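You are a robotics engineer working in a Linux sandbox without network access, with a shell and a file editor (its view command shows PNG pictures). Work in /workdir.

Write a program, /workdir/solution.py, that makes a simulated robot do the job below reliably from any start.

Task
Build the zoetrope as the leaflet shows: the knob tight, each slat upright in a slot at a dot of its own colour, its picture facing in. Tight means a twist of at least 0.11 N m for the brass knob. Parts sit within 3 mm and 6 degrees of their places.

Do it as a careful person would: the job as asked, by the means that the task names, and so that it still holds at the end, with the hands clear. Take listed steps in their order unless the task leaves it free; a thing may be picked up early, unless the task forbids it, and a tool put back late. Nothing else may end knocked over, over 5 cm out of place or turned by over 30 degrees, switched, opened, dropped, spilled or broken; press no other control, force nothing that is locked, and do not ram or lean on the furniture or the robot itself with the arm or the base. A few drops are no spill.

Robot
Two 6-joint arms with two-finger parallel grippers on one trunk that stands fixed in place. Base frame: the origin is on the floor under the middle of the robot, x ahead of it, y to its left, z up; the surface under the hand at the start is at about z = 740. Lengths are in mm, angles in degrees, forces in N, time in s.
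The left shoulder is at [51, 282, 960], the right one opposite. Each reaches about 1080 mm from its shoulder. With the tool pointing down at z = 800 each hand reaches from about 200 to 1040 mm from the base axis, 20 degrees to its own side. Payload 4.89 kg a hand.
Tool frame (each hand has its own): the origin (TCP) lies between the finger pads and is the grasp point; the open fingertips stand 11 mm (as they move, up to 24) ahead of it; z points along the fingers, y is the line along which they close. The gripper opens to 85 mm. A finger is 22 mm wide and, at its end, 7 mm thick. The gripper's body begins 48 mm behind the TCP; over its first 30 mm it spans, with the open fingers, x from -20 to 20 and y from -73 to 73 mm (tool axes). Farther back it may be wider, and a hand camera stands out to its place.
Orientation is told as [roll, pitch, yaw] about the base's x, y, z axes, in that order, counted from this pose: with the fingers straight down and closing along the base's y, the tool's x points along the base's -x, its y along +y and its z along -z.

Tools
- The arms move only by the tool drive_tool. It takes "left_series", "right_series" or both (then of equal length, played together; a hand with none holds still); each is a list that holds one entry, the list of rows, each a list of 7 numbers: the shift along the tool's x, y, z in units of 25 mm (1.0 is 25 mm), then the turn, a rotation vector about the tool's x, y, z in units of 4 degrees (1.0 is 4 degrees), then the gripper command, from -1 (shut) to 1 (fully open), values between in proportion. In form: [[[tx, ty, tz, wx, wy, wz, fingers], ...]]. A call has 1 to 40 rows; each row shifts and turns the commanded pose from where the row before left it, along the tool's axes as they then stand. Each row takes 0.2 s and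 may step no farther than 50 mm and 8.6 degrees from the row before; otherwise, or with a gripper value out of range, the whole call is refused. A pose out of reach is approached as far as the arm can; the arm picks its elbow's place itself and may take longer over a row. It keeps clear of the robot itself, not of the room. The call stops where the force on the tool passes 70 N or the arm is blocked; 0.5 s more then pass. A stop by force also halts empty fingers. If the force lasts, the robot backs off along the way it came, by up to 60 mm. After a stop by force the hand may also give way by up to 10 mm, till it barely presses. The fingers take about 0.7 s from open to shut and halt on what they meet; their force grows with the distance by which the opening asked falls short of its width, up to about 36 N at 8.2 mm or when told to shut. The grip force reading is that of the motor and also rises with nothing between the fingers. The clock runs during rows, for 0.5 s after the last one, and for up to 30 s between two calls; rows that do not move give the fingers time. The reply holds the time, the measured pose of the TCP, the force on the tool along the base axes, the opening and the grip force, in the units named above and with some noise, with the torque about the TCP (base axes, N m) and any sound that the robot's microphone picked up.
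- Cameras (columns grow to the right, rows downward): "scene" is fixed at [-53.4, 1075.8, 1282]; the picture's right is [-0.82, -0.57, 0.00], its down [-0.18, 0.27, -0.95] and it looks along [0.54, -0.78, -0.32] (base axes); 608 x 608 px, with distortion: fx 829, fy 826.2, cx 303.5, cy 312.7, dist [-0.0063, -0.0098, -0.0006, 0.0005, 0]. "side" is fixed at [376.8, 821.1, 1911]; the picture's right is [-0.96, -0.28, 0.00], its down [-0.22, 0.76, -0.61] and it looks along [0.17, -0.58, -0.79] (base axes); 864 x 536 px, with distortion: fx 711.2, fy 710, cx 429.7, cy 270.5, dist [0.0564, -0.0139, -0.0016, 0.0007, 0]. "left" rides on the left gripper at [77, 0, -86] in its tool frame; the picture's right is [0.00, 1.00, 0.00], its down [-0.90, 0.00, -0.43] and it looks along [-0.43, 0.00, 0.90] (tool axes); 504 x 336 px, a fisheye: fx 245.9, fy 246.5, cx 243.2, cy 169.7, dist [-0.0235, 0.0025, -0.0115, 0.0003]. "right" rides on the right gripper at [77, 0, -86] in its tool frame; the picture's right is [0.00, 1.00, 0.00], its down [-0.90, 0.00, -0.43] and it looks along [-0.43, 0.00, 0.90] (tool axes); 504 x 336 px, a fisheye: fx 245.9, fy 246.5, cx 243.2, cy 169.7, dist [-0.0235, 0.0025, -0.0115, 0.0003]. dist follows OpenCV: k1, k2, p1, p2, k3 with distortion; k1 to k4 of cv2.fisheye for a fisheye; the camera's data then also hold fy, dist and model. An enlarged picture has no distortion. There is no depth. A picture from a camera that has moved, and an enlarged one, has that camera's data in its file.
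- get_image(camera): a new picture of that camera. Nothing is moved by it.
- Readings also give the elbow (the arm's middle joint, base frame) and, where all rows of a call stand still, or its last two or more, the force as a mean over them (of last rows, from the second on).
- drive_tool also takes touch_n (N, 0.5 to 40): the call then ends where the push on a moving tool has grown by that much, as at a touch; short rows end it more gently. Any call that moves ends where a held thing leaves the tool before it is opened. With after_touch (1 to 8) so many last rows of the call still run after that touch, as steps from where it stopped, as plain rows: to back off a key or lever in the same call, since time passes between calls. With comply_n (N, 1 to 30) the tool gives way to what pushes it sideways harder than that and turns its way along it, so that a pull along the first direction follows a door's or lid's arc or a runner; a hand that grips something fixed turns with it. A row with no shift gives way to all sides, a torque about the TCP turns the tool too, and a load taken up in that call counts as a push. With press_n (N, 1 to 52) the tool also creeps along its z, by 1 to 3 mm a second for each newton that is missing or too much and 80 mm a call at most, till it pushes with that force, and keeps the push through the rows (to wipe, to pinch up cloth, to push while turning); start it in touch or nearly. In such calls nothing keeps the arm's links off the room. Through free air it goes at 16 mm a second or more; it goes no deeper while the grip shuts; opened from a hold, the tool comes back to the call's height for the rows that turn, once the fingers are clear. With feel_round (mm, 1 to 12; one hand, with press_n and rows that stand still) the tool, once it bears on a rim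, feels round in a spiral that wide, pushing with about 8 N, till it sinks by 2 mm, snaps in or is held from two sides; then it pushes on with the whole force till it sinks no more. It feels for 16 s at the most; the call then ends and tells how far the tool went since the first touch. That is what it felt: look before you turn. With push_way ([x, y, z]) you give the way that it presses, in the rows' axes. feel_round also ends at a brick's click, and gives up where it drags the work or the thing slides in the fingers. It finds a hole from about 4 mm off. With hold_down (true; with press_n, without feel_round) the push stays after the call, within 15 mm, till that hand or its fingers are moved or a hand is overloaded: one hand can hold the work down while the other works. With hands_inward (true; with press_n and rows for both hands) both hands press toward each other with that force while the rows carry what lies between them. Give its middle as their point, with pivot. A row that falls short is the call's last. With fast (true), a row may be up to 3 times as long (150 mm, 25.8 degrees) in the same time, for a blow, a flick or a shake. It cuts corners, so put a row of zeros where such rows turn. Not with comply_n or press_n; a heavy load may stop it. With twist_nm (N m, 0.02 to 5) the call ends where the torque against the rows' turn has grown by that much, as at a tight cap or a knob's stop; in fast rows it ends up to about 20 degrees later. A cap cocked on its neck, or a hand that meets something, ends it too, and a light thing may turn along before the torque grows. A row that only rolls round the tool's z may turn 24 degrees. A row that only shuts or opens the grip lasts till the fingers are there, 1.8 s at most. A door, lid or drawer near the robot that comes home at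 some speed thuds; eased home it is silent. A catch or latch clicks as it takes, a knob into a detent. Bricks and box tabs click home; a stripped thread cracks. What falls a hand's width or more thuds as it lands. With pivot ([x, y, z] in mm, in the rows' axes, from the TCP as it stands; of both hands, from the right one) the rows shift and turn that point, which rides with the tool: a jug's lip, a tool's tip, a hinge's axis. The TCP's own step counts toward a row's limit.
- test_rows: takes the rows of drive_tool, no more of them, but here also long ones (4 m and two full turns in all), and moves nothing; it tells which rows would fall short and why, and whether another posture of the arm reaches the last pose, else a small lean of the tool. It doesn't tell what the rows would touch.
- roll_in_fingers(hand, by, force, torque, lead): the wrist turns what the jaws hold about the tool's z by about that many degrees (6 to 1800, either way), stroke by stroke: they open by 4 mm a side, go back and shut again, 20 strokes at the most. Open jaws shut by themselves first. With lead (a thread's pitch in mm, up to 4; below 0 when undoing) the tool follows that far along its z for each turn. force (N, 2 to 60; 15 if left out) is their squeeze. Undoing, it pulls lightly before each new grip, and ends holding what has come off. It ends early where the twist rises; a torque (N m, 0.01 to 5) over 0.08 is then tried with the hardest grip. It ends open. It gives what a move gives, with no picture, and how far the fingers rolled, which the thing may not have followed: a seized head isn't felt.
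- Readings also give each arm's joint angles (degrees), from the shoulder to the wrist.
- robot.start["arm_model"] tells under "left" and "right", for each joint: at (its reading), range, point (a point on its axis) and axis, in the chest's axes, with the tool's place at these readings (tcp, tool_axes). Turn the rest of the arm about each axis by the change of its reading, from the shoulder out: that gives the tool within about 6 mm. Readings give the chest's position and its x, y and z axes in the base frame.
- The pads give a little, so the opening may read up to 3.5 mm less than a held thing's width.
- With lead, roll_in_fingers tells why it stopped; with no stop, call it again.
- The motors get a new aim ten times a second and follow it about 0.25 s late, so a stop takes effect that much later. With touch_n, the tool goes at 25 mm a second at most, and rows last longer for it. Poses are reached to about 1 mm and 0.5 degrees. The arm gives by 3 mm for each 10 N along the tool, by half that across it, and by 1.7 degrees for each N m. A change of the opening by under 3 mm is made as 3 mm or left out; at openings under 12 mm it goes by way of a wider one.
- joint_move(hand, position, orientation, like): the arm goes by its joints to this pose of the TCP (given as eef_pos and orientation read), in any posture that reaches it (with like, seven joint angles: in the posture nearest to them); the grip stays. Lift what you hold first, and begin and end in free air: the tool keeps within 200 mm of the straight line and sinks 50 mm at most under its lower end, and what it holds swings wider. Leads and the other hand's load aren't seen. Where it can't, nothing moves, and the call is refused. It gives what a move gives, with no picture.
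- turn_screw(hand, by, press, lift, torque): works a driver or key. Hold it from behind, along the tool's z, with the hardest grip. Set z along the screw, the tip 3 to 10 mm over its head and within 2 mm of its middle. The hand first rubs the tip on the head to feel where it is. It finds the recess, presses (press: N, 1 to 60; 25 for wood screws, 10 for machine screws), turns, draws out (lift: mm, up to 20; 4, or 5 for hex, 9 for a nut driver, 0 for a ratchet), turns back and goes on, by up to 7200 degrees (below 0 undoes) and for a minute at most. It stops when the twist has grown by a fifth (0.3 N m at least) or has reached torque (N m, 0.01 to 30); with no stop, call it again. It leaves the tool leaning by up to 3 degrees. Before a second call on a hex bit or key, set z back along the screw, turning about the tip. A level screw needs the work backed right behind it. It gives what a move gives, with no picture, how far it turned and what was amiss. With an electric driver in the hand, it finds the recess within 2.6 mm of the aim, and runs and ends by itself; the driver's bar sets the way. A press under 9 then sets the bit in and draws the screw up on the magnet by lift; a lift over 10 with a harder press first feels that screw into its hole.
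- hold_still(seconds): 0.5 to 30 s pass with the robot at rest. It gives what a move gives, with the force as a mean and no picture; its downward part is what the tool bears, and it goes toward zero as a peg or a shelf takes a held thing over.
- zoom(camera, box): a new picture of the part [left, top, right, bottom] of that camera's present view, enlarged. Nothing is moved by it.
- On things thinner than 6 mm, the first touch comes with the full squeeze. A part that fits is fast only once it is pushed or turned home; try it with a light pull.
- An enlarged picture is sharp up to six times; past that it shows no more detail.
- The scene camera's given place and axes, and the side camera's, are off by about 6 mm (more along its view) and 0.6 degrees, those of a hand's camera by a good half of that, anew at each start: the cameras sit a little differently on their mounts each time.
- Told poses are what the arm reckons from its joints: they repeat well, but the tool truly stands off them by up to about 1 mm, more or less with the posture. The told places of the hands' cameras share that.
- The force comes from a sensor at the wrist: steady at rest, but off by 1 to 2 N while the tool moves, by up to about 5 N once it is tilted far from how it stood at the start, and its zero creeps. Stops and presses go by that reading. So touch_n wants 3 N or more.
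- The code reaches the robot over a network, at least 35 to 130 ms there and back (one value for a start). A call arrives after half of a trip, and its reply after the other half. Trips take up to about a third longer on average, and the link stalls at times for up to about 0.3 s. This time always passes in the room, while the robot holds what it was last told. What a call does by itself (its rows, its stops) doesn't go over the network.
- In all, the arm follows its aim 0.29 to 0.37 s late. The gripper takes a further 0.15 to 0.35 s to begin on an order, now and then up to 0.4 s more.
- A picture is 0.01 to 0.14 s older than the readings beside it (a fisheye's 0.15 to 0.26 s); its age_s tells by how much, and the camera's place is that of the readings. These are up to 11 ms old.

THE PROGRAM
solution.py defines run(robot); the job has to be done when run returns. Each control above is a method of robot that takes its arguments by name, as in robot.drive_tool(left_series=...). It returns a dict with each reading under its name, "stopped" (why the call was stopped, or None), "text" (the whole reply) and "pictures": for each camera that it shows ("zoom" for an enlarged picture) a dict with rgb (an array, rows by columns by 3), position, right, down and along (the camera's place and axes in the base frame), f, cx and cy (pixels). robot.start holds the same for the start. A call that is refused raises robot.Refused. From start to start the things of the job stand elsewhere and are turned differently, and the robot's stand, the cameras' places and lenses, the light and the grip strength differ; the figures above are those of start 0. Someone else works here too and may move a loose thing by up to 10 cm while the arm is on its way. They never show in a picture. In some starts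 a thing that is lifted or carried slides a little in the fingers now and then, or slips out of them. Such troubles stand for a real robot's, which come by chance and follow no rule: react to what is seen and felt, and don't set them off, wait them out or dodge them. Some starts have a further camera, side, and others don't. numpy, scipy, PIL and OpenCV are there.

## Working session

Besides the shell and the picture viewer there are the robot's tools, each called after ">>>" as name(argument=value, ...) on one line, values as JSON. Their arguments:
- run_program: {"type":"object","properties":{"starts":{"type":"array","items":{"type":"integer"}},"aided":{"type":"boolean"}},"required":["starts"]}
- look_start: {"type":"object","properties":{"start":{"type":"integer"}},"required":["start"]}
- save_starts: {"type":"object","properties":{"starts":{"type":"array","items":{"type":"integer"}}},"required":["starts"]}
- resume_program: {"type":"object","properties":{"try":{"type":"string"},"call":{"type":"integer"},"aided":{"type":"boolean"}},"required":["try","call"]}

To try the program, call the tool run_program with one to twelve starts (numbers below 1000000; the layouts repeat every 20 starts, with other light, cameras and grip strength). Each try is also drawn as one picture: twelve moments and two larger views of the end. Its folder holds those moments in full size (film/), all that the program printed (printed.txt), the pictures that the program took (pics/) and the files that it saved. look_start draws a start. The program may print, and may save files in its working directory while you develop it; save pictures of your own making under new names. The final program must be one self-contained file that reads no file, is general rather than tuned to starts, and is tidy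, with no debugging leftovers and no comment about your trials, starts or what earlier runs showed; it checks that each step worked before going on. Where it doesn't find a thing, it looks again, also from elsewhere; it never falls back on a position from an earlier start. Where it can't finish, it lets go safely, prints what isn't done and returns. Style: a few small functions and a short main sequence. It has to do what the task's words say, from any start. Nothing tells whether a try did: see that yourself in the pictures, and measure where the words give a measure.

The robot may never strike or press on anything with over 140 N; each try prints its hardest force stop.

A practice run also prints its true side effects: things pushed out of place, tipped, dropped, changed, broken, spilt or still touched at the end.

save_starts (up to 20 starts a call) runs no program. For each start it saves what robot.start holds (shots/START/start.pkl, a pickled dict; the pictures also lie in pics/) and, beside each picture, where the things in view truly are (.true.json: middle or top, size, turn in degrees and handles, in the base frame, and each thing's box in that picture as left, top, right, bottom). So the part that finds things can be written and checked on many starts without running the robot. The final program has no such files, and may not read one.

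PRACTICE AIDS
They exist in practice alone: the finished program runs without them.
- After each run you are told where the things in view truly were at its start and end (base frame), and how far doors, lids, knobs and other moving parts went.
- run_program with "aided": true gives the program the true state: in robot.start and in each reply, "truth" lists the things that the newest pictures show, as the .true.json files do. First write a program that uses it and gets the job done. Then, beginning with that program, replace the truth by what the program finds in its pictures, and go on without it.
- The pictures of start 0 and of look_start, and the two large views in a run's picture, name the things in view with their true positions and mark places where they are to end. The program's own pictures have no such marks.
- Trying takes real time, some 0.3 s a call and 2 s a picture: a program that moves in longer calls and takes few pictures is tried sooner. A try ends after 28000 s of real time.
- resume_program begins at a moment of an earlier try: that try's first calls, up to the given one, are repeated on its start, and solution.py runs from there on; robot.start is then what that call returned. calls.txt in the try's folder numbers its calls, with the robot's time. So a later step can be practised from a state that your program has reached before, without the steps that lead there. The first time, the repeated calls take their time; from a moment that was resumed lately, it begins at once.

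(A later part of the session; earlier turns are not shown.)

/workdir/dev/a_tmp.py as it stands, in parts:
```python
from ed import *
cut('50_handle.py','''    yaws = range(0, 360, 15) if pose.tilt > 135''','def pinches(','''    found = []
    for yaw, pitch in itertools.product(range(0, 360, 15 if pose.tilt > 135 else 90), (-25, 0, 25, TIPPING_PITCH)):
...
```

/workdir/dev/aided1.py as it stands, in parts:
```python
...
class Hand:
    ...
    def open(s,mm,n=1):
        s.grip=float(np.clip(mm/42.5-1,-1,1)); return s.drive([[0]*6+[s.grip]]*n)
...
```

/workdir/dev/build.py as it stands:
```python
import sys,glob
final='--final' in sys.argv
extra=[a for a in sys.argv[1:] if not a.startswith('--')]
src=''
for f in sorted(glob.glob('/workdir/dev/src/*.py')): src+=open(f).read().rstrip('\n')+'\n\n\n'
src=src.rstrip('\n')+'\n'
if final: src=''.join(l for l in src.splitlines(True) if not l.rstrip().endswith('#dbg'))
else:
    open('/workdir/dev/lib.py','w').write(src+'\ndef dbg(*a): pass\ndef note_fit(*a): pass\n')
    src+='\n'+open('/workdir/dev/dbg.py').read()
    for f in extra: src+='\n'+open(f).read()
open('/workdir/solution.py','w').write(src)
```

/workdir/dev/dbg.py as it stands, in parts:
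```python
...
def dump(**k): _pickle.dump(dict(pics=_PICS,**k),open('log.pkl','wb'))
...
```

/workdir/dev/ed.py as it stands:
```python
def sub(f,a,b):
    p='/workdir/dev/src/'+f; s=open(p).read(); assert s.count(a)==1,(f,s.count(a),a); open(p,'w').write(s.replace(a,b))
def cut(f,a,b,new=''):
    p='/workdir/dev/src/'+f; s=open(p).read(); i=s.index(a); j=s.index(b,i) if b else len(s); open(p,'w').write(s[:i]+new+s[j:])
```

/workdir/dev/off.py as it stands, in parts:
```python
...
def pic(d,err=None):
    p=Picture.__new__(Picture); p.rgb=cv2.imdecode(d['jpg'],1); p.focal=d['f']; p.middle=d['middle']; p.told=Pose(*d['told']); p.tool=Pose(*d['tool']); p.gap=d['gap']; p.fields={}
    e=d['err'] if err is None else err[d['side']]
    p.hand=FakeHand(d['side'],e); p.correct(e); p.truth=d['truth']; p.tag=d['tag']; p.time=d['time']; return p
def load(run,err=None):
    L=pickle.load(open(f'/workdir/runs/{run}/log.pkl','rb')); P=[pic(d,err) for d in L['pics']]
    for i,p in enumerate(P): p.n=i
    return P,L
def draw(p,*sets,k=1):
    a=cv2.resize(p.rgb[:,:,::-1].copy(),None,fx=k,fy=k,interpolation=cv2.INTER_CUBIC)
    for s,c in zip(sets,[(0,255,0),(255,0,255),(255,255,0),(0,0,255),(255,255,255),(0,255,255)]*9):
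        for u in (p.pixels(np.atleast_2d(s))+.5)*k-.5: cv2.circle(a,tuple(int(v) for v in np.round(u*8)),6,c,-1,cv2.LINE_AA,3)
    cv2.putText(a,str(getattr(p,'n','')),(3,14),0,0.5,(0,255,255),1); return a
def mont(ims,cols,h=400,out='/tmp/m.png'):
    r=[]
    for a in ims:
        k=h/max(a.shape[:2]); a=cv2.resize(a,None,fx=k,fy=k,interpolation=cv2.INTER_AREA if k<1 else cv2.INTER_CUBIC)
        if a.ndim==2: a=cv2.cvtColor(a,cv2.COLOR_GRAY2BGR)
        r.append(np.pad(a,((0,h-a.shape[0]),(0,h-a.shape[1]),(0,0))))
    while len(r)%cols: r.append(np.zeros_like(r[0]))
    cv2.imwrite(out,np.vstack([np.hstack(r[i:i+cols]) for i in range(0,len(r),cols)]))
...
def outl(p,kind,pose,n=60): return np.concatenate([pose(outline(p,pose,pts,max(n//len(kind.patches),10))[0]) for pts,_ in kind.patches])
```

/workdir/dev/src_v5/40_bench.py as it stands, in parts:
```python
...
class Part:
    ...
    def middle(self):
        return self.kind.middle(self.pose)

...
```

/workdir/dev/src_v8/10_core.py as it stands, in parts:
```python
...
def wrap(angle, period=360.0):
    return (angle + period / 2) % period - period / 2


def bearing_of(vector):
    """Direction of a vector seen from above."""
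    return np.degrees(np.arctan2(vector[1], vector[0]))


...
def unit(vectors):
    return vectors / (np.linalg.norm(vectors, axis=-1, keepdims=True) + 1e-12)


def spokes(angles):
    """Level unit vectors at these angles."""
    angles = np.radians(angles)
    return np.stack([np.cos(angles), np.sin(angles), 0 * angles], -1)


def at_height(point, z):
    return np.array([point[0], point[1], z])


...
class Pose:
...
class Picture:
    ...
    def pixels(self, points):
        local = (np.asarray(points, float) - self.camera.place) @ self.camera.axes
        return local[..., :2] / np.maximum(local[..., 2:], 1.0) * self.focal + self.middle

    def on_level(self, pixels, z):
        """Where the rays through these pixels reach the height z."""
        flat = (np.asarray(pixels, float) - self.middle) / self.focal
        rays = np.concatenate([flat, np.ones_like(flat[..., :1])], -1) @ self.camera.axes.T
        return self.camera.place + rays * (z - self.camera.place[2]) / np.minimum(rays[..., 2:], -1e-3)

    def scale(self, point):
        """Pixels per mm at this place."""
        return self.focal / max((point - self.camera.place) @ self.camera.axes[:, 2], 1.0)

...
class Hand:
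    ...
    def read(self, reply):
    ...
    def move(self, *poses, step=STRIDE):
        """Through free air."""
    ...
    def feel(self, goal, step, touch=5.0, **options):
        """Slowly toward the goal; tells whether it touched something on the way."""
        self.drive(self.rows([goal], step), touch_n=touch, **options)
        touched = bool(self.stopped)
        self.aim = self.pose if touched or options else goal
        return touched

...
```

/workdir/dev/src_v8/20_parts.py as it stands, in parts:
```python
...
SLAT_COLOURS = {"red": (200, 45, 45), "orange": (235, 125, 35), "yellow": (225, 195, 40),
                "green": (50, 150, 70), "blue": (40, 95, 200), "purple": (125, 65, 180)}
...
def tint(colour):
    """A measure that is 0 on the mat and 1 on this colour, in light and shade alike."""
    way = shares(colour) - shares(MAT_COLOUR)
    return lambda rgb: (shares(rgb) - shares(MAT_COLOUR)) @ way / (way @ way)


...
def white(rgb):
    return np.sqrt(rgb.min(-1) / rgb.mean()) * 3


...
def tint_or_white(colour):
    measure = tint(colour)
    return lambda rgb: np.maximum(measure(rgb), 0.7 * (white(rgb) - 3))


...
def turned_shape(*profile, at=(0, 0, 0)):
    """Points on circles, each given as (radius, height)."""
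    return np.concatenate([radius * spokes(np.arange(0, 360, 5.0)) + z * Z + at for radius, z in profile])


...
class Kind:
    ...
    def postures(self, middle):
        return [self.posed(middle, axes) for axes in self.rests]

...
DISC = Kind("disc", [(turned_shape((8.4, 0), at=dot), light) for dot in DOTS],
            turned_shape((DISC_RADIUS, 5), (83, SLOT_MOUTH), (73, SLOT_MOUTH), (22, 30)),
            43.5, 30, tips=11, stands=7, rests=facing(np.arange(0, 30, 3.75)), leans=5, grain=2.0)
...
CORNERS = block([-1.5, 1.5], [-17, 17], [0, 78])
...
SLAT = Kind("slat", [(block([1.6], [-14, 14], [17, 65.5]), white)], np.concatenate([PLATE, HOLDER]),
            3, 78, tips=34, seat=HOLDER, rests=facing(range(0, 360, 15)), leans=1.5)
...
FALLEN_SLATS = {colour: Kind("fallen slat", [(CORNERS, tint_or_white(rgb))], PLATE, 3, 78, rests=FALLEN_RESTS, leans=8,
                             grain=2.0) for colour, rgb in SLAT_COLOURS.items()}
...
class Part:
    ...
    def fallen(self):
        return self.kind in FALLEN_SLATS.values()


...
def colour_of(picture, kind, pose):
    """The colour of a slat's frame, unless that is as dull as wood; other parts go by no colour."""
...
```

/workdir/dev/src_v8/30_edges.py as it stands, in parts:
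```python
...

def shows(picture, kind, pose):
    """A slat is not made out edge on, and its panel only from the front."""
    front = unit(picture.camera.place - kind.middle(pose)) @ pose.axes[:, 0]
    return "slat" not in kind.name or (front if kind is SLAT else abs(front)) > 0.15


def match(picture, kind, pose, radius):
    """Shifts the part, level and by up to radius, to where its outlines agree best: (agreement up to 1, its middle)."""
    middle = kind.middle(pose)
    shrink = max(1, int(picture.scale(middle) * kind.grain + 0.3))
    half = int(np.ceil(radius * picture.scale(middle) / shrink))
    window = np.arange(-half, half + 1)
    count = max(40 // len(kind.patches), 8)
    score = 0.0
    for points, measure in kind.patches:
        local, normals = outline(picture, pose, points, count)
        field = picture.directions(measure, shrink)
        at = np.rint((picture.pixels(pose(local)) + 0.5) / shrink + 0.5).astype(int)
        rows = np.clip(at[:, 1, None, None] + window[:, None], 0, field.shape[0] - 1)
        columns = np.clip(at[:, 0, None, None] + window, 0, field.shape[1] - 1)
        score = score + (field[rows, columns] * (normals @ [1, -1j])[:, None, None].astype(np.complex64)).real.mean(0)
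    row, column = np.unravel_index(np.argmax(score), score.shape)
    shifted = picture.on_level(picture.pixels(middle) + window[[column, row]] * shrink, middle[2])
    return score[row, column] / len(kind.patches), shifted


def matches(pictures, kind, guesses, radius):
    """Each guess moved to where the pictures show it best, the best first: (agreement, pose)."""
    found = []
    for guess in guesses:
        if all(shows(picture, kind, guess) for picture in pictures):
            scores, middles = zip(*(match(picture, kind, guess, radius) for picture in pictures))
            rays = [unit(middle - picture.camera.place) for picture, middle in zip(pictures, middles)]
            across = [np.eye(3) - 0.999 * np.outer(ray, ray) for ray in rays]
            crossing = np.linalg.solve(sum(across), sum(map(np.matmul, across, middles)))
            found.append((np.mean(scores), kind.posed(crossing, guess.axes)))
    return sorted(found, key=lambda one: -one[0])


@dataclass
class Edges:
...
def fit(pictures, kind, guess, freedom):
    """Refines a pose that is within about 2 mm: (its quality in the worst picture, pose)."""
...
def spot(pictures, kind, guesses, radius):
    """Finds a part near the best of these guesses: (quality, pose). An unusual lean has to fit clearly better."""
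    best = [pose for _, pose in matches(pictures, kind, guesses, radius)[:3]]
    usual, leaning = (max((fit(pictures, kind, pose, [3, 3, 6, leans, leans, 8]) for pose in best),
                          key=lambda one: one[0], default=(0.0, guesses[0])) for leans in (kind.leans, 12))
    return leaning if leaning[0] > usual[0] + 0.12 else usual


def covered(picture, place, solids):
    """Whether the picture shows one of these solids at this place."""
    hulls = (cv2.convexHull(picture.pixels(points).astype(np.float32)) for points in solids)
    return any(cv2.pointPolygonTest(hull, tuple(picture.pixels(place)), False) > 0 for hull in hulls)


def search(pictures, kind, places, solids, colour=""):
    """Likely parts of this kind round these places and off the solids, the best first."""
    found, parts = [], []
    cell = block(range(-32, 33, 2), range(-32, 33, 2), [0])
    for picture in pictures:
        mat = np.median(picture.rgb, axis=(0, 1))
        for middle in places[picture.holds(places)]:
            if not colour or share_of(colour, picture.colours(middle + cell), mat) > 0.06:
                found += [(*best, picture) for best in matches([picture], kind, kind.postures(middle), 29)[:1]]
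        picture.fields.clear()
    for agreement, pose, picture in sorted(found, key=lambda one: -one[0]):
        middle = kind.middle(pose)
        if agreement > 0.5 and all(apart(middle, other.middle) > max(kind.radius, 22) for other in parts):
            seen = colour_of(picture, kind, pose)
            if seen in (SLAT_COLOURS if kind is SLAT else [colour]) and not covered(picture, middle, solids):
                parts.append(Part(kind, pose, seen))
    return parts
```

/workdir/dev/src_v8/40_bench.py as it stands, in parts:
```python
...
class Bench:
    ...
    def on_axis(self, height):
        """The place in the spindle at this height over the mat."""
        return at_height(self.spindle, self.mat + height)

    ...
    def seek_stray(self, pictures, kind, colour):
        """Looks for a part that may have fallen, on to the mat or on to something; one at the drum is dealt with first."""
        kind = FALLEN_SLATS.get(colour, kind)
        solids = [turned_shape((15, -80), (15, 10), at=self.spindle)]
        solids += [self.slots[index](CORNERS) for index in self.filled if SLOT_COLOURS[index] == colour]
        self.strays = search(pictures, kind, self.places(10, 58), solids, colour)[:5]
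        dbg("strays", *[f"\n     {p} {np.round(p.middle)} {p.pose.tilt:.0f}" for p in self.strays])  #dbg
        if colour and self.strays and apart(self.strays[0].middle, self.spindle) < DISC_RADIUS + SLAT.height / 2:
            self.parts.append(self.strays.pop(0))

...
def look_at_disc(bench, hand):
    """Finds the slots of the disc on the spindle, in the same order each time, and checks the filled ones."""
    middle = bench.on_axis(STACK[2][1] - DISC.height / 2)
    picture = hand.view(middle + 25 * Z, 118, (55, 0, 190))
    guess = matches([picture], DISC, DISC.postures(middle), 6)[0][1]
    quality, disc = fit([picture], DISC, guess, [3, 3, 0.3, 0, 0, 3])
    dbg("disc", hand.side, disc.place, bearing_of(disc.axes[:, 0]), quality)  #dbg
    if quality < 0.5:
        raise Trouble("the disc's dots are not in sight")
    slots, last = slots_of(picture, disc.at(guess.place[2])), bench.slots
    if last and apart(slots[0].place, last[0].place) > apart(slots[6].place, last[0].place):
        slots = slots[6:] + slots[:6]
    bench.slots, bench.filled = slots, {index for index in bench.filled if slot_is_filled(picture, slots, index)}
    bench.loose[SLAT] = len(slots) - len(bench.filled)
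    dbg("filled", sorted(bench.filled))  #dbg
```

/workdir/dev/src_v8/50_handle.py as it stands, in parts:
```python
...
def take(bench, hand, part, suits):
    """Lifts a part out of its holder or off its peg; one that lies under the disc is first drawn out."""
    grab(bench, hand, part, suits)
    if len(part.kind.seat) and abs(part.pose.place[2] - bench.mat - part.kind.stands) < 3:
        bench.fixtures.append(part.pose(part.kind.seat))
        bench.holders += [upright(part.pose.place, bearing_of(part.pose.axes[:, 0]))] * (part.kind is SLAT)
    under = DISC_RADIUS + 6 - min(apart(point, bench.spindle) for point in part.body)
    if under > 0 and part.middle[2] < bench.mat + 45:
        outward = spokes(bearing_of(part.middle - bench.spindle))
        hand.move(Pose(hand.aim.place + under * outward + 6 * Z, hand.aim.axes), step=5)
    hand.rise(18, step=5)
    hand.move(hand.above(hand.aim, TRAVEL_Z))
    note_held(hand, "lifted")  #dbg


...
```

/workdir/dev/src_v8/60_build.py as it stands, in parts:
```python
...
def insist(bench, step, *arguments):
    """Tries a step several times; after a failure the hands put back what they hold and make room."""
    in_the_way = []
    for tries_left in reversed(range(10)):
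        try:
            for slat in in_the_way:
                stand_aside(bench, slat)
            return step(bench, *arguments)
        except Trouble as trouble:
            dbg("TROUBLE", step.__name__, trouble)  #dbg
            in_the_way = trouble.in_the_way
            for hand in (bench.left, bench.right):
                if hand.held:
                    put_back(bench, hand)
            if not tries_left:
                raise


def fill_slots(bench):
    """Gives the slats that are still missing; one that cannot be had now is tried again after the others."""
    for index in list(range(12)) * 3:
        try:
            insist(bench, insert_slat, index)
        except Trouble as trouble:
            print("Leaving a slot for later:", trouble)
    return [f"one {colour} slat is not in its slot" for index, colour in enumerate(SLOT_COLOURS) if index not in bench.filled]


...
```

```bash
cd /workdir/dev && python - <<'E'
from ed import *
sub('50_handle.py','''    if under > 0 and part.middle[2] < bench.mat + 45:
        outward = spokes(bearing_of(part.middle - bench.spindle))
        hand.move(Pose(hand.aim.place + under * outward + 6 * Z, hand.aim.axes), step=5)
''','''    if not bench.loose[DISC] and under > 0 and part.middle[2] < bench.mat + 45:
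        outward = spokes(bearing_of(part.middle - bench.spindle))
        hand.feel(Pose(hand.aim.place + under * outward + 6 * Z, hand.aim.axes), 5)
''')
sub('40_bench.py','''DISC.postures(middle), 6)[0][1]''','''DISC.postures(middle), 12)[0][1]''')
sub('40_bench.py','''    bench.loose[SLAT] = len(slots) - len(bench.filled)
''','''    bench.spindle, bench.loose[SLAT] = at_height(disc.place, bench.spindle[2]), len(slots) - len(bench.filled)
''')
E
python build.py && python see.py 4 380 025_start82:172,178,179,180,193,194,195,173 -f
```

```text
(no output)
```

View /tmp/m.png

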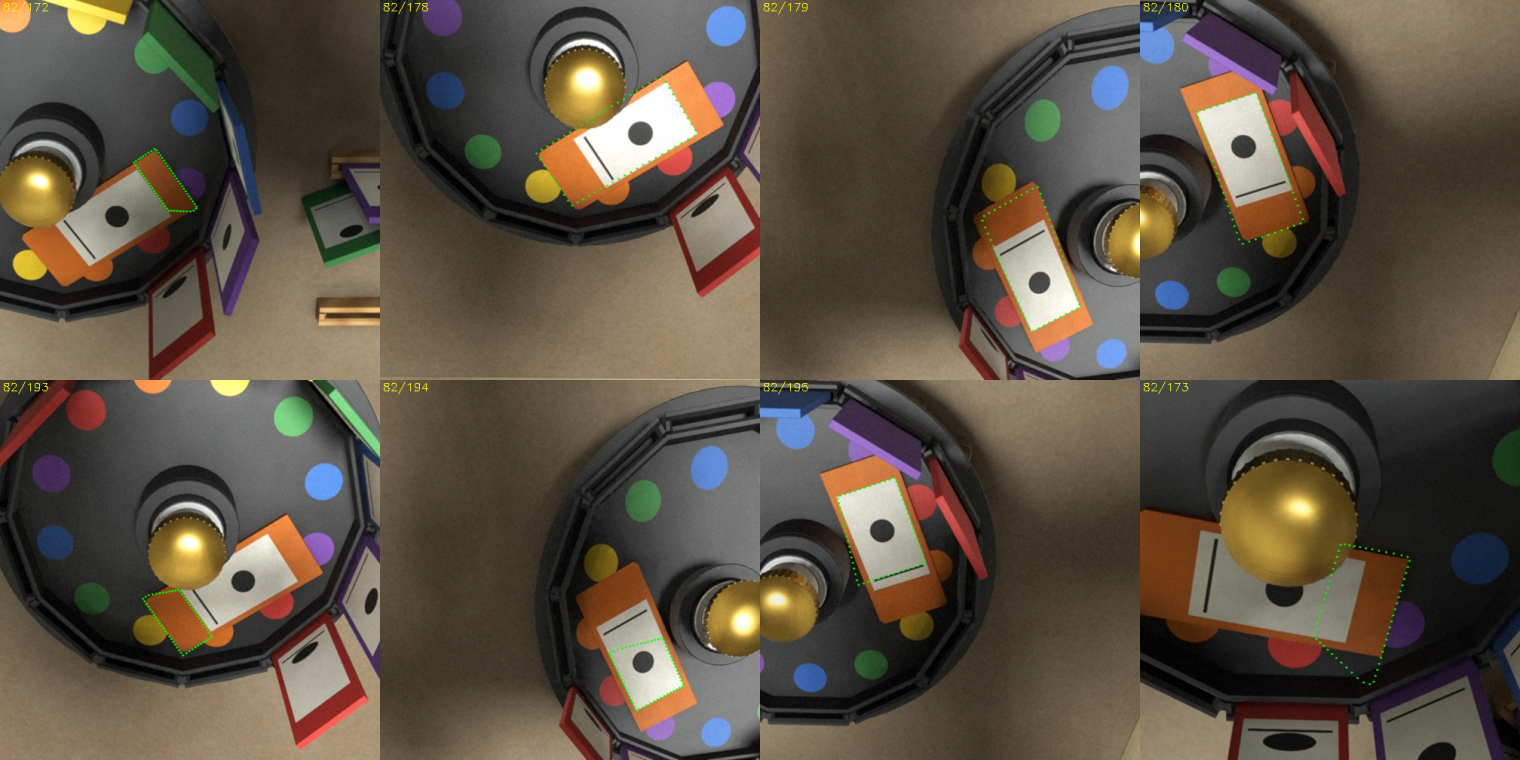

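```bash
cd /workdir/dev && cat > /tmp/t1.py <<'E'
import sys,time; sys.path.insert(0,'/workdir/dev')
from off import *
l=pickle.load(open('/workdir/runs/025_start82/log.pkl','rb'))
k=FALLEN_SLATS['orange']
for i in (172,178,179,180,193,194,195):
    d=l['pics'][i]; p=pic(d)
    mid=p.on_level(np.array(p.rgb.shape[1::-1])/2,759)
    t=time.time()
    g=[q for lev in (10,58) for q in k.postures(p.on_level(p.pixels(mid),749+lev))]
    g2=[q for lev in (10,58) for q in k.postures(at_height(mid,749+lev))]
    for gs in (g,g2):
        q,pose=spot([p],k,gs,45)
        print(i,np.round(mid),round(q,2),k.middle(pose),round(pose.tilt),colour_of(p,k,pose),round(time.time()-t,1))
E
python /tmp/t1.py
```

```text
172 [779.   1. 759.] 0.83 [775.7  -10.06 761.75] 21 orange 0.5
172 [779.   1. 759.] 0.83 [775.7  -10.06 761.75] 21 orange 1.1
178 [817. -66. 759.] 0.61 [796.93 -40.96 747.69] 87 dull 0.6
178 [817. -66. 759.] 0.64 [796.87 -40.98 747.82] 91 dull 1.3
179 [823. -75. 759.] 0.57 [783.3  -45.33 803.63] 48 orange 0.7
179 [823. -75. 759.] 0.58 [771.51 -43.91 758.7 ] 67 dull 1.2
180 [820. -62. 759.] 0.66 [775.23 -62.25 754.38] 50 dull 0.6
180 [820. -62. 759.] 0.66 [775.23 -62.26 754.37] 50 dull 1.3
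193 [785. -59. 759.] 0.76 [812.77 -64.61 760.86] 24 orange 0.7
193 [785. -59. 759.] 0.77 [812.76 -64.59 760.94] 24 orange 1.4
194 [814. -76. 759.] 0.64 [781.48 -47.87 812.54] 45 dull 0.6
194 [814. -76. 759.] 0.59 [774.38 -37.38 807.98] 22 dull 1.1
195 [812. -63. 759.] 0.76 [771.53 -48.07 757.  ] 24 dull 0.5
195 [812. -63. 759.] 0.76 [771.53 -48.06 757.03] 24 dull 1.1
```

```bash
cd /workdir/dev && cat > /tmp/t1.py <<'E'
import sys,time; sys.path.insert(0,'/workdir/dev')
from off import *
l=pickle.load(open('/workdir/runs/025_start82/log.pkl','rb'))
k=FALLEN_SLATS['orange']
ims=[]
for i in (172,178,179,180,193,194,195):
    d=l['pics'][i]; p=pic(d)
    mid=p.on_level(np.array(p.rgb.shape[1::-1])/2,759)
    g2=[q for lev in (10,58) for q in k.postures(at_height(mid,749+lev))]
    M=matches([p],k,g2,45)
    print(i,[(round(a,2),round(q.tilt),round(k.middle(q)[2])) for a,q in M[:6]])
    F=[(n,a,q) for n,(a,q) in enumerate(M) if q.tilt>85 and abs(q.axes[2,0])>.9 and k.middle(q)[2]>790][:2]
    for n,a,q in F:
        qq,pose=fit([p],k,q,[3,3,6,8,8,8]); print('    flat rank',n,round(a,2),k.middle(q),'fit',round(qq,2),k.middle(pose),round(pose.tilt))
    M=matches([p],k,k.postures(np.array([776,-39,803.])),10)
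    F=[(n,a,q) for n,(a,q) in enumerate(M) if q.tilt>85 and abs(q.axes[2,0])>.9][:1]
    for n,a,q in F:
        qq,pose=fit([p],k,q,[3,3,6,8,8,8]); print('    true rank',n,round(a,2),k.middle(q),'fit',round(qq,2),k.middle(pose),round(pose.tilt))
        ims.append(draw(p,outl(p,k,pose)))
    if i==178: ims.append(np.uint8(np.clip(k.patches[0][1](p.rgb.astype(np.float32))*80+60,0,255)))
mont(ims,4,380)
E
python /tmp/t1.py
```

```text
172 [(np.float32(0.8), 22, 759), (np.float32(0.7), 22, 759), (np.float32(0.69), 22, 759), (np.float32(0.68), 68, 807), (np.float32(0.67), 68, 807), (np.float32(0.67), 22, 807)]
    flat rank 6 0.66 [778.51 -35.96 807.  ] fit 0.42 [778.02 -36.05 805.96] 90
    flat rank 10 0.64 [776.57 -34.1  807.  ] fit 0.44 [777.76 -36.23 805.67] 89
    true rank 2 0.67 [777.98 -35.54 803.  ] fit 0.69 [776.46 -37.98 803.38] 90
178 [(np.float32(0.83), 90, 759), (np.float32(0.82), 68, 759), (np.float32(0.81), 68, 759), (np.float32(0.81), 90, 759), (np.float32(0.8), 68, 759), (np.float32(0.79), 45, 759)]
    flat rank 21 0.69 [776.35 -37.81 807.  ] fit 0.47 [776.56 -38.56 805.  ] 85
    flat rank 75 0.58 [776.37 -39.49 807.  ] fit 0.42 [775.19 -37.09 806.67] 110
    true rank 2 0.77 [775.97 -36.95 803.  ] fit 0.59 [777.66 -37.75 799.2 ] 93
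179 [(np.float32(0.78), 45, 807), (np.float32(0.76), 22, 807), (np.float32(0.74), 68, 759), (np.float32(0.74), 68, 759), (np.float32(0.73), 45, 807), (np.float32(0.71), 90, 759)]
    flat rank 75 0.59 [784.03 -44.1  807.  ] fit 0.59 [781.52 -47.72 803.31] 100
    flat rank 142 0.52 [780.51 -46.21 807.  ] fit 0.24 [782.45 -47.95 806.89] 95
    true rank 29 0.65 [781.27 -47.69 803.  ] fit 0.19 [782.62 -48.03 804.04] 96
180 [(np.float32(0.81), 45, 759), (np.float32(0.81), 22, 759), (np.float32(0.8), 45, 759), (np.float32(0.8), 22, 759), (np.float32(0.8), 45, 807), (np.float32(0.79), 90, 759)]
    flat rank 31 0.68 [773.1 -38.2 807. ] fit 0.74 [775.6  -37.73 807.48] 86
    flat rank 66 0.62 [785.34 -46.18 807.  ] fit 0.23 [784.03 -46.96 807.19] 86
    true rank 13 0.72 [774.45 -41.66 803.  ] fit 0.74 [775.5  -39.56 801.76] 89
193 [(np.float32(0.77), 22, 759), (np.float32(0.74), 45, 759), (np.float32(0.72), 22, 807), (np.float32(0.65), 90, 807), (np.float32(0.65), 22, 807), (np.float32(0.65), 22, 807)]
    flat rank 3 0.65 [775.11 -38.41 807.  ] fit 0.66 [775.57 -39.18 801.5 ] 92
    flat rank 60 0.56 [778.93 -34.81 807.  ] fit 0.24 [777.75 -34.41 807.58] 92
    true rank 0 0.69 [776.  -37.2 803. ] fit 0.66 [775.84 -39.11 800.82] 92
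194 [(np.float32(0.77), 22, 807), (np.float32(0.77), 45, 807), (np.float32(0.76), 45, 807), (np.float32(0.71), 22, 807), (np.float32(0.7), 22, 807), (np.float32(0.7), 68, 759)]
    flat rank 36 0.62 [782.89 -43.89 807.  ] fit 0.29 [782.23 -45.86 809.09] 91
    flat rank 105 0.54 [779.3 -46.  807. ] fit 0.25 [778.78 -45.25 814.13] 90
    true rank 23 0.67 [777.95 -38.84 803.  ] fit 0.77 [776.15 -39.46 804.78] 97
195 [(np.float32(0.85), 22, 759), (np.float32(0.85), 68, 759), (np.float32(0.81), 22, 759), (np.float32(0.79), 45, 759), (np.float32(0.77), 90, 759), (np.float32(0.77), 45, 759)]
    flat rank 40 0.66 [774.76 -37.14 807.  ] fit 0.76 [775.56 -37.45 807.98] 86
    flat rank 78 0.62 [783.9  -46.11 807.  ] fit 0.29 [784.13 -46.18 809.37] 88
    true rank 7 0.74 [773.98 -39.55 803.  ] fit 0.76 [775.56 -38.47 804.83] 87
```

View /tmp/m.png

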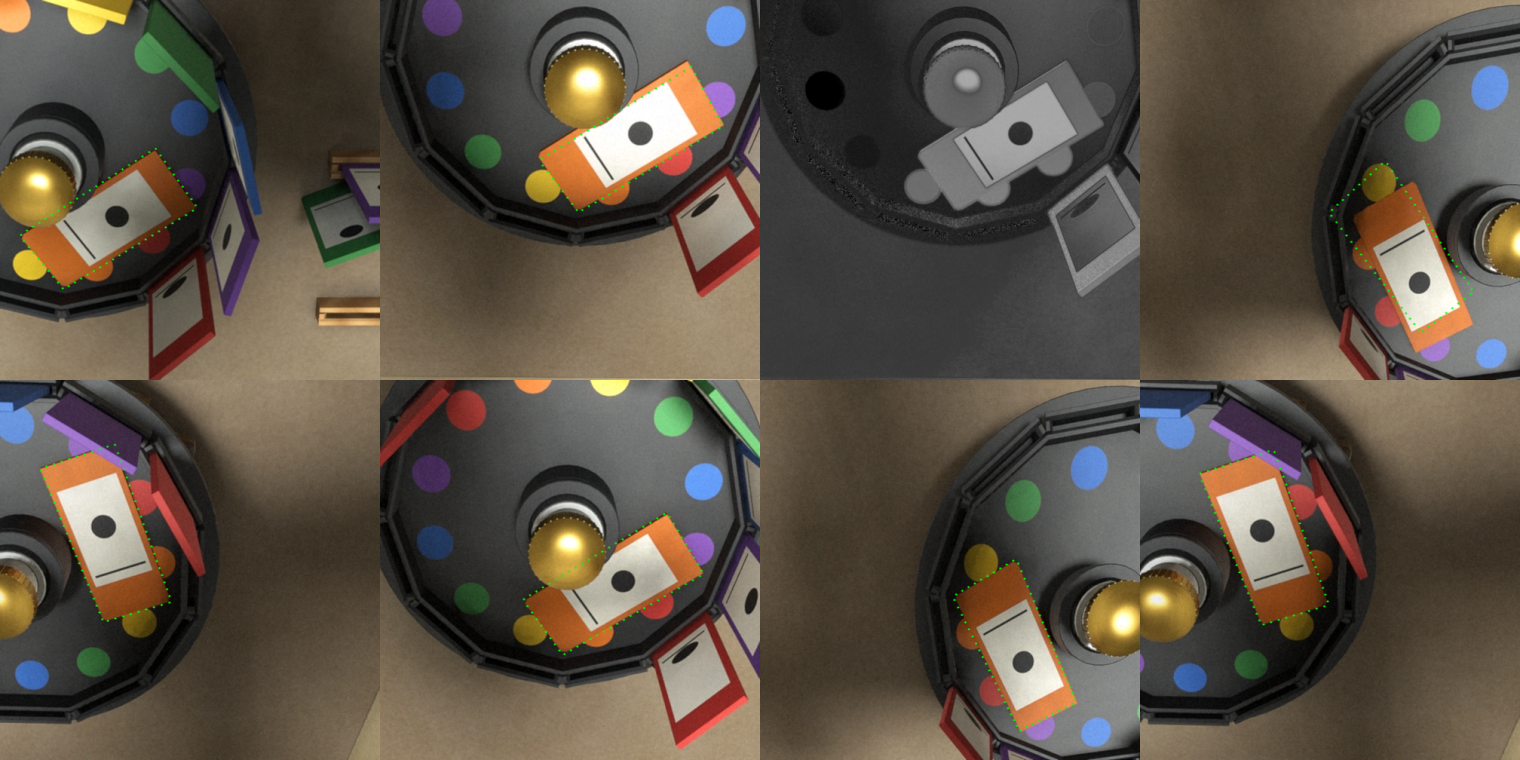

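```bash
cd /workdir/dev && cat > ds_fallen.py <<'E'
# collects confirm pictures of fallen slats with their truth
import glob,re,pickle,numpy as np,gc
from off import *
out=[]
for r in sorted(glob.glob('/workdir/runs/02[2-9]_*')):
    try: t=open(r+'/debug.txt').read().split('\n')
    except Exception: continue
    want=[]
    for i,l in enumerate(t):
        m=re.match(r'\S+\s+pic (\d+) .*confirm<examine',l)
        if m and i+1<len(t):
            m2=re.match(r'\S+ confirm (\w+) fallen slat',t[i+1])
            if m2: want.append((int(m.group(1)),m2.group(1)))
    if not want: continue
    try: L=pickle.load(open(r+'/log.pkl','rb'))
    except Exception as e: print(r,e); continue
    n=0; seen={}
    for i,c in want:
        d=L['pics'][i]; p=pic(d); T=[x for x in (d['truth'] or []) if x['name'].startswith(c+' slat') and x['tilt']>12]
        mid=np.array(p.rgb.shape[1::-1])/2
        T=[x for x in T if np.linalg.norm(p.pixels(x['centre'])-mid)<38*p.scale(np.array(x['centre']))]
        if T:
            key=(c,tuple(np.round(np.array(T[0]['centre'])/8)))
            seen[key]=seen.get(key,0)+1
            if seen[key]<=4:
                d=dict(d); d['truth']=T[0]; d['colour']=c; d['id']=r.split('/')[-1]+':%d'%i; d.pop('fits',None); out.append(d); n+=1
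    print(r.split('/')[-1],len(want),n,end=' | '); del L; gc.collect()
pickle.dump(out,open('/workdir/dev/fallen.pkl','wb')); print(len(out)); print(out[0]['truth'])
E
python ds_fallen.py
```

```text
022_start24 96 11 | 022_start25 64 13 | 022_start32 5 5 | 022_start49 43 8 | 022_start56 41 12 | 022_start60 42 0 | 022_start62 32 5 | 023_start61 13 12 | 023_start63 6 4 | 023_start65 13 4 | 023_start66 8 8 | 023_start68 20 11 | 023_start69 9 4 | 023_start70 19 11 | 023_start72 20 9 | 023_start73 20 5 | 023_start74 16 9 | 023_start77 19 4 | 024_start33 9 6 | 024_start39 3 0 | 024_start44 13 7 | 024_start52 4 4 | 024_start54 5 2 | 024_start57 10 0 | 024_start76 20 6 | 025_start79 93 2 | 025_start80 40 18 | 025_start81 4 4 | 025_start82 75 12 | 025_start84 2 2 | 025_start86 15 9 | 025_start87 6 4 | 025_start88 28 11 | 025_start89 5 2 | 224
{'name': 'blue slat', 'centre': [695.0, 112.0, 761.0], 'size': [34.0, 3.0, 78.0], 'yaw': -118.0, 'tilt': 77, 'foot_top_z': [749.0, 774.0]}
```

```bash
cd /workdir/dev && cat > ev_fallen.py <<'E'
import sys,time,dataclasses
from off import *
D=pickle.load(open('fallen.pkl','rb'))
def hue_of(rgb): return np.angle(np.asarray(rgb,np.float32)@np.exp(2j*np.pi*np.arange(3)/3).astype(np.complex64),deg=True)
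def v0(c): return tint_or_white(c)
def v1(c):
    m=tint(c); return lambda rgb: np.minimum(np.maximum(m(rgb),0)+np.maximum(0.7*(white(rgb)-3),0),0.9)
def gate(c,rgb,a=14,b=10): return np.clip((a+b-np.abs(wrap(hue_of(rgb)-hue_of(c))))/b,0,1)
def v2(c):
    m=tint(c); return lambda rgb: np.minimum(np.maximum(m(rgb),0)*gate(c,rgb)+np.maximum(0.7*(white(rgb)-3),0),0.9)
def v3(c):
    m=tint(c); return lambda rgb: np.maximum(m(rgb)*gate(c,rgb),0.7*(white(rgb)-3))
def v4(c):
    m=tint(c); return lambda rgb: np.minimum(np.maximum(m(rgb),0.7*(white(rgb)-3)),0.9)
def sym(t): return min(t,180-t)
for name in sys.argv[2:]:
    mk=globals()[name]; res=[]
    for d in D:
        p=pic(d); T=d['truth']; c=np.array(T['centre'])
        k=dataclasses.replace(FALLEN_SLATS[d['colour']],patches=[(CORNERS,mk(SLAT_COLOURS[d['colour']]))])
        lev=10 if c[2]<783 else 58
        mid=p.on_level(np.array(p.rgb.shape[1::-1])/2,749+lev)
        g=k.postures(mid) if sys.argv[1]=='one' else [q for l in (10,58) for q in k.postures(p.on_level(p.pixels(mid),749+l))]
        q,pose=spot([p],k,g,45); m=k.middle(pose)
        e=np.linalg.norm(p.pixels(m)-p.pixels(c))/p.scale(c)
        ok=e<4 and abs(m[2]-c[2])<25; acc=q>0.6 and colour_of(p,k,pose)==d['colour']
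        res.append((lev,ok,acc,q,d['id']))
    for lev in (10,58):
        R=[r for r in res if r[0]==lev]
        print(name,lev,len(R),'good&accepted',sum(r[1] and r[2] for r in R),'good',sum(r[1] for r in R),'wrong&accepted',sum(r[2] and not r[1] for r in R),'wrong>.85',sum(r[2] and not r[1] and r[3]>.85 for r in R),'meanq',round(np.mean([r[3] for r in R if r[1]]),2),flush=True)
    pickle.dump(res,open('/tmp/res_%s_%s.pkl'%(name,sys.argv[1]),'wb'))
E
(OMP_NUM_THREADS=1 python ev_fallen.py one v0 v1 v2 > /tmp/a.txt &  OMP_NUM_THREADS=1 python ev_fallen.py one v3 v4 > /tmp/b.txt; wait); cat /tmp/a.txt /tmp/b.txt
```

```text
v0 10 152 good&accepted 134 good 137 wrong&accepted 2 wrong>.85 0 meanq 0.93
v0 58 72 good&accepted 40 good 45 wrong&accepted 9 wrong>.85 1 meanq 0.81
v1 10 152 good&accepted 133 good 136 wrong&accepted 3 wrong>.85 0 meanq 0.94
v1 58 72 good&accepted 40 good 46 wrong&accepted 9 wrong>.85 1 meanq 0.79
v2 10 152 good&accepted 129 good 134 wrong&accepted 2 wrong>.85 0 meanq 0.93
v2 58 72 good&accepted 44 good 48 wrong&accepted 11 wrong>.85 1 meanq 0.79
v3 10 152 good&accepted 129 good 133 wrong&accepted 2 wrong>.85 0 meanq 0.93
v3 58 72 good&accepted 44 good 50 wrong&accepted 7 wrong>.85 1 meanq 0.78
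v4 10 152 good&accepted 134 good 137 wrong&accepted 2 wrong>.85 0 meanq 0.94
v4 58 72 good&accepted 42 good 48 wrong&accepted 8 wrong>.85 1 meanq 0.8
```

```bash
cd /workdir/dev && cat > /tmp/t2.py <<'E'
import sys,time,dataclasses; sys.path.insert(0,'/workdir/dev'); sys.argv=['x','one']
exec(open('/workdir/dev/ev_fallen.py').read())
res=pickle.load(open('/tmp/res_v3_one.pkl','rb')); ims=[]
for d,r in zip(D,res):
    if r[0]==58 and not (r[1] and r[2]):
        p=pic(d); p.n=d['id'][9:]+' t%d z%d'%(d['truth']['tilt'],d['truth']['centre'][2])
        k=dataclasses.replace(FALLEN_SLATS[d['colour']],patches=[(CORNERS,v3(SLAT_COLOURS[d['colour']]))])
        mid=p.on_level(np.array(p.rgb.shape[1::-1])/2,749+58)
        q,pose=spot([p],k,k.postures(mid),45)
        a=draw(p,outl(p,k,pose),np.array(d['truth']['centre'])); a=cv2.resize(a,(215,215),interpolation=cv2.INTER_AREA); cv2.putText(a,'%s %s %.2f'%(p.n,d['colour'][0],q),(2,208),0,0.4,(0,255,255),1); ims.append(a)
mont(ims,7,215)
E
python /tmp/t2.py
```

```text
(no output)
```

View /tmp/m.png

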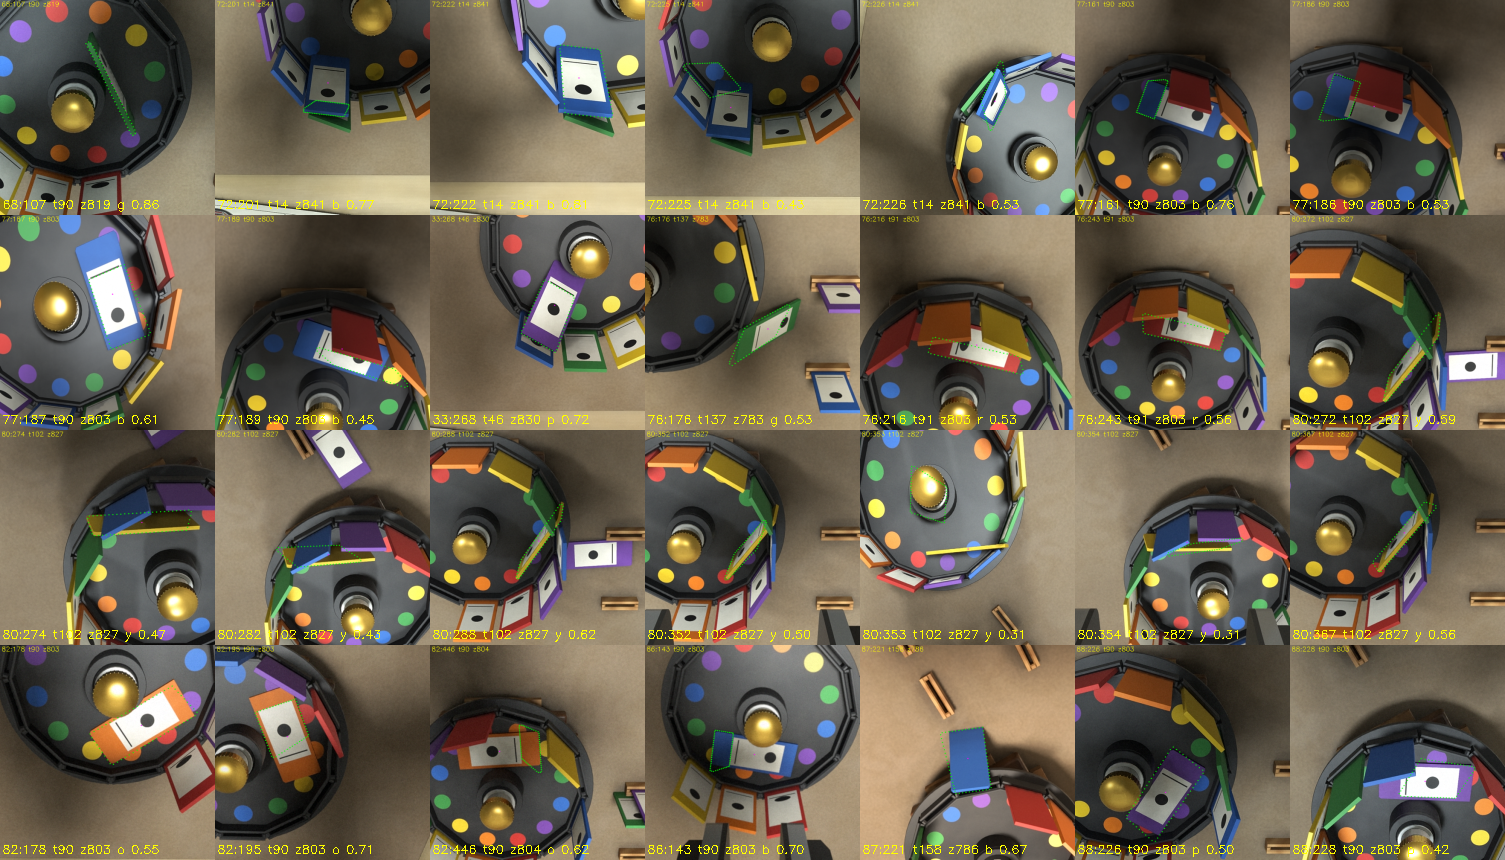

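```bash
cd /workdir/dev && cat > ev2.py <<'E'
import sys,time,dataclasses
from off import *
src=open('ev_fallen.py').read().split('for name in')[0]; exec(src)
def front(p,k,pose): return abs(unit(p.camera.place-k.middle(pose))@pose.axes[:,0])
def spot2(pictures,kind,guesses,radius,w,n):
    f=lambda one: one[0]+w*np.mean([front(p,kind,one[1]) for p in pictures])
    best=[pose for _,pose in sorted(matches(pictures,kind,guesses,radius),key=lambda o:-f(o))[:n]]
    usual,leaning=(max((fit(pictures,kind,pose,[3,3,6,l,l,8]) for pose in best),key=f,default=(0.0,guesses[0])) for l in (kind.leans,12))
    return leaning if leaning[0]>usual[0]+0.12 else usual
for spec in sys.argv[1:]:
    name,w,n,both=spec.split(','); mk=globals()[name]; res=[]
    for d in D:
        p=pic(d); T=d['truth']; c=np.array(T['centre'])
        k=dataclasses.replace(FALLEN_SLATS[d['colour']],patches=[(CORNERS,mk(SLAT_COLOURS[d['colour']]))])
        lev=10 if c[2]<783 else 58
        mid=p.on_level(np.array(p.rgb.shape[1::-1])/2,749+lev)
        g=k.postures(mid) if both=='0' else [q for l in (10,58) for q in k.postures(at_height(mid,749+l))]
        q,pose=spot2([p],k,g,45,float(w),int(n)); m=k.middle(pose)
        e=np.linalg.norm(p.pixels(m)-p.pixels(c))/p.scale(c)
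        ok=e<4 and abs(m[2]-c[2])<25; acc=q>0.6 and colour_of(p,k,pose)==d['colour']
        res.append((lev,ok,acc,q,d['id']))
    for lev in (10,58):
        R=[r for r in res if r[0]==lev]
        print(spec,lev,len(R),'good&accepted',sum(r[1] and r[2] for r in R),'good',sum(r[1] for r in R),'wrong&accepted',sum(r[2] and not r[1] for r in R),flush=True)
E
(OMP_NUM_THREADS=1 python ev2.py v0,0.2,3,0 v0,0.2,6,1 > /tmp/a.txt &  OMP_NUM_THREADS=1 python ev2.py v3,0.2,6,0 v0,0.2,6,0 > /tmp/b.txt; wait); cat /tmp/a.txt /tmp/b.txt
```

```text
v0,0.2,3,0 10 152 good&accepted 139 good 142 wrong&accepted 2
v0,0.2,3,0 58 72 good&accepted 49 good 55 wrong&accepted 5
v0,0.2,6,1 10 152 good&accepted 138 good 141 wrong&accepted 3
v0,0.2,6,1 58 72 good&accepted 47 good 48 wrong&accepted 13
v3,0.2,6,0 10 152 good&accepted 135 good 142 wrong&accepted 2
v3,0.2,6,0 58 72 good&accepted 54 good 58 wrong&accepted 6
v0,0.2,6,0 10 152 good&accepted 140 good 143 wrong&accepted 2
v0,0.2,6,0 58 72 good&accepted 53 good 57 wrong&accepted 6
```

```bash
cd /workdir/dev && python - <<'E'
from ed import *
cut('30_edges.py','def shows(picture','def match(','''def breadth(pictures, kind, pose):
    """How squarely the worst picture faces a slat; one that stands is made out only from the front, by its panel."""
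    fronts = np.array([unit(picture.camera.place - kind.middle(pose)) for picture in pictures]) @ pose.axes[:, 0]
    return fronts.min() if kind is SLAT else np.abs(fronts).min() if "slat" in kind.name else 1.0


def best_first(pictures, kind, found):
    """Sorts (score, pose) pairs. The narrow outline of a fallen slat seen edge on fits too many things, and counts less."""
    weight = 0.2 * (kind in FALLEN_SLATS.values())
    return sorted(found, key=lambda one: -one[0] - weight * breadth(pictures, kind, one[1]))


''')
sub('30_edges.py','''        if all(shows(picture, kind, guess) for picture in pictures):''','''        if breadth(pictures, kind, guess) > 0.15:''')
sub('30_edges.py','''    return sorted(found, key=lambda one: -one[0])


@dataclass''','''    return best_first(pictures, kind, found)


@dataclass''')
cut('30_edges.py','''    best = [pose for _, pose in matches(''','''    return leaning if''','''    def refined(leans):
        fits = [fit(pictures, kind, pose, [3, 3, 6, leans, leans, 8]) for _, pose in best]
        return best_first(pictures, kind, fits)[0] if fits else (0.0, guesses[0])

    best = matches(pictures, kind, guesses, radius)[:5]
    usual, leaning = refined(kind.leans), refined(12)
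''')
cut('30_edges.py','def covered(','def search(','''def covered(picture, place, solids):
    """Whether the picture shows one of these solids at this place, unless that is well above it."""
    hulls = (cv2.convexHull(picture.pixels(points).astype(np.float32))
             for points in solids if place[2] < points[:, 2].max() + 8)
    return any(cv2.pointPolygonTest(hull, tuple(picture.pixels(place)), False) > 0 for hull in hulls)


''')
sub('40_bench.py','''        solids += [self.slots[index](CORNERS) for''','''        solids += [turned_shape((70, 0), at=self.on_axis(45))] * (not self.loose[DISC])
        solids += [self.slots[index](CORNERS) for''')
sub('60_build.py','reversed(range(10))','reversed(range(14))')
sub('60_build.py','list(range(12)) * 3','list(range(12)) * 4')
E
grep -n "shows(" src/*.py; python build.py && cat > /tmp/t3.py <<'E'
import sys,time; sys.path.insert(0,'/workdir/dev')
from off import *
D=pickle.load(open('/workdir/dev/fallen.pkl','rb')); res=[]
for d in D:
    p=pic(d); c=np.array(d['truth']['centre']); k=FALLEN_SLATS[d['colour']]; lev=10 if c[2]<783 else 58
    mid=p.on_level(np.array(p.rgb.shape[1::-1])/2,749+lev)
    q,pose=spot([p],k,k.postures(mid),45); m=k.middle(pose)
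    res.append((lev,np.linalg.norm(p.pixels(m)-p.pixels(c))/p.scale(c)<4 and abs(m[2]-c[2])<25,q>0.6 and colour_of(p,k,pose)==d['colour']))
for lev in (10,58): R=[r for r in res if r[0]==lev]; print(lev,len(R),sum(r[1] and r[2] for r in R),sum(r[2] and not r[1] for r in R))
E
python /tmp/t3.py; head -30 mock.py
```

```text
10 152 140 2
58 72 53 6
# kinematic stand-in for the robot: checks row limits and runs the handling logic with perfect sight
import pickle,sys; sys.path.insert(0,'/workdir/dev')
import numpy as np, lib
from lib import *
for n in ('note_reply','note_call','note_held','note_placed','note_truth'): setattr(lib,n,lambda *a:None)
class Robot:
    class Refused(Exception): pass
    def __init__(s):
        s.start=pickle.load(open('/workdir/shots/0/start.pkl','rb')); s.p={}; s.gap={'left':85,'right':85}; s.width=3; s.worst=[1e9,0,0]
        for h in s.gap:
            r,p,y=s.start[h+'_orientation']; s.p[h]=Pose(np.array(s.start[h+'_eef_pos']),tool(y,p,r))
    def drive_tool(s,**k):
        h='left' if 'left_series' in k else 'right'; hand=getattr(s.bench,h); s.p[h]=hand.aim if not hasattr(s,'mid') else s.p[h]
        for i,r in enumerate(k[h+'_series'][0]):
            r=np.array(r)
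            if np.linalg.norm(r[:3])*25>50 or np.linalg.norm(r[3:6])*4>8.6: raise s.Refused('row %d'%i)
            s.p[h]=s.p[h].nudged([*(r[:3]*25),*(r[3:6]*4)]); g=(r[6]+1)*42.5; s.gap[h]=g if g>1 else s.width
            s.worst=[min(s.worst[0],hand.stretch(s.p[h])),max(s.worst[1],hand.stretch(s.p[h])),max(s.worst[2],abs(hand.wrist(s.p[h])))]
        if len(k[h+'_series'][0])==40: s.mid=1
        elif hasattr(s,'mid'): del s.mid
        y,p,r=Rotation.from_matrix(s.p[h].axes@POINTING_DOWN).as_euler('ZYX',degrees=True)
        return {h+'_eef_pos':s.p[h].place,h+'_orientation':[r,p,y],h+'_finger_gap':s.gap[h],h+'_force':[0,0,0],h+'_wrist_torque':[0,0,0],'stopped':None}
HOLD=[(25,155),(-115,-152),(115,221),(25,287),(-115,-284),(115,353),(25,221),(-115,-218),(115,155),(25,353),(-115,-350),(115,287)]
def scene(sp,filled,yaw=10):
    R=Robot(); b=R.bench=Bench(R); b.spindle=np.array([*sp,853.]); b.loose={k:0 for k in KIT}
    b.base=[upright([*sp,749])(BASE.body)]; d=upright([*sp,797],yaw)
    b.slots=[d@upright(SLOT_RING*spokes(30.*i)+SLOT_FLOOR*Z,30.*i+180) for i in range(12)]; b.filled=set(filled)
    b.holders=[upright([sp[0]+x,sp[1]+y,749],180) for x,y in HOLD[:len(b.filled)+1]]
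    return R,b
_bg=lib.best_grasp
```

```bash
cd /workdir && python dev/build.py && grep -c INJECT solution.py
```

```text
0
```

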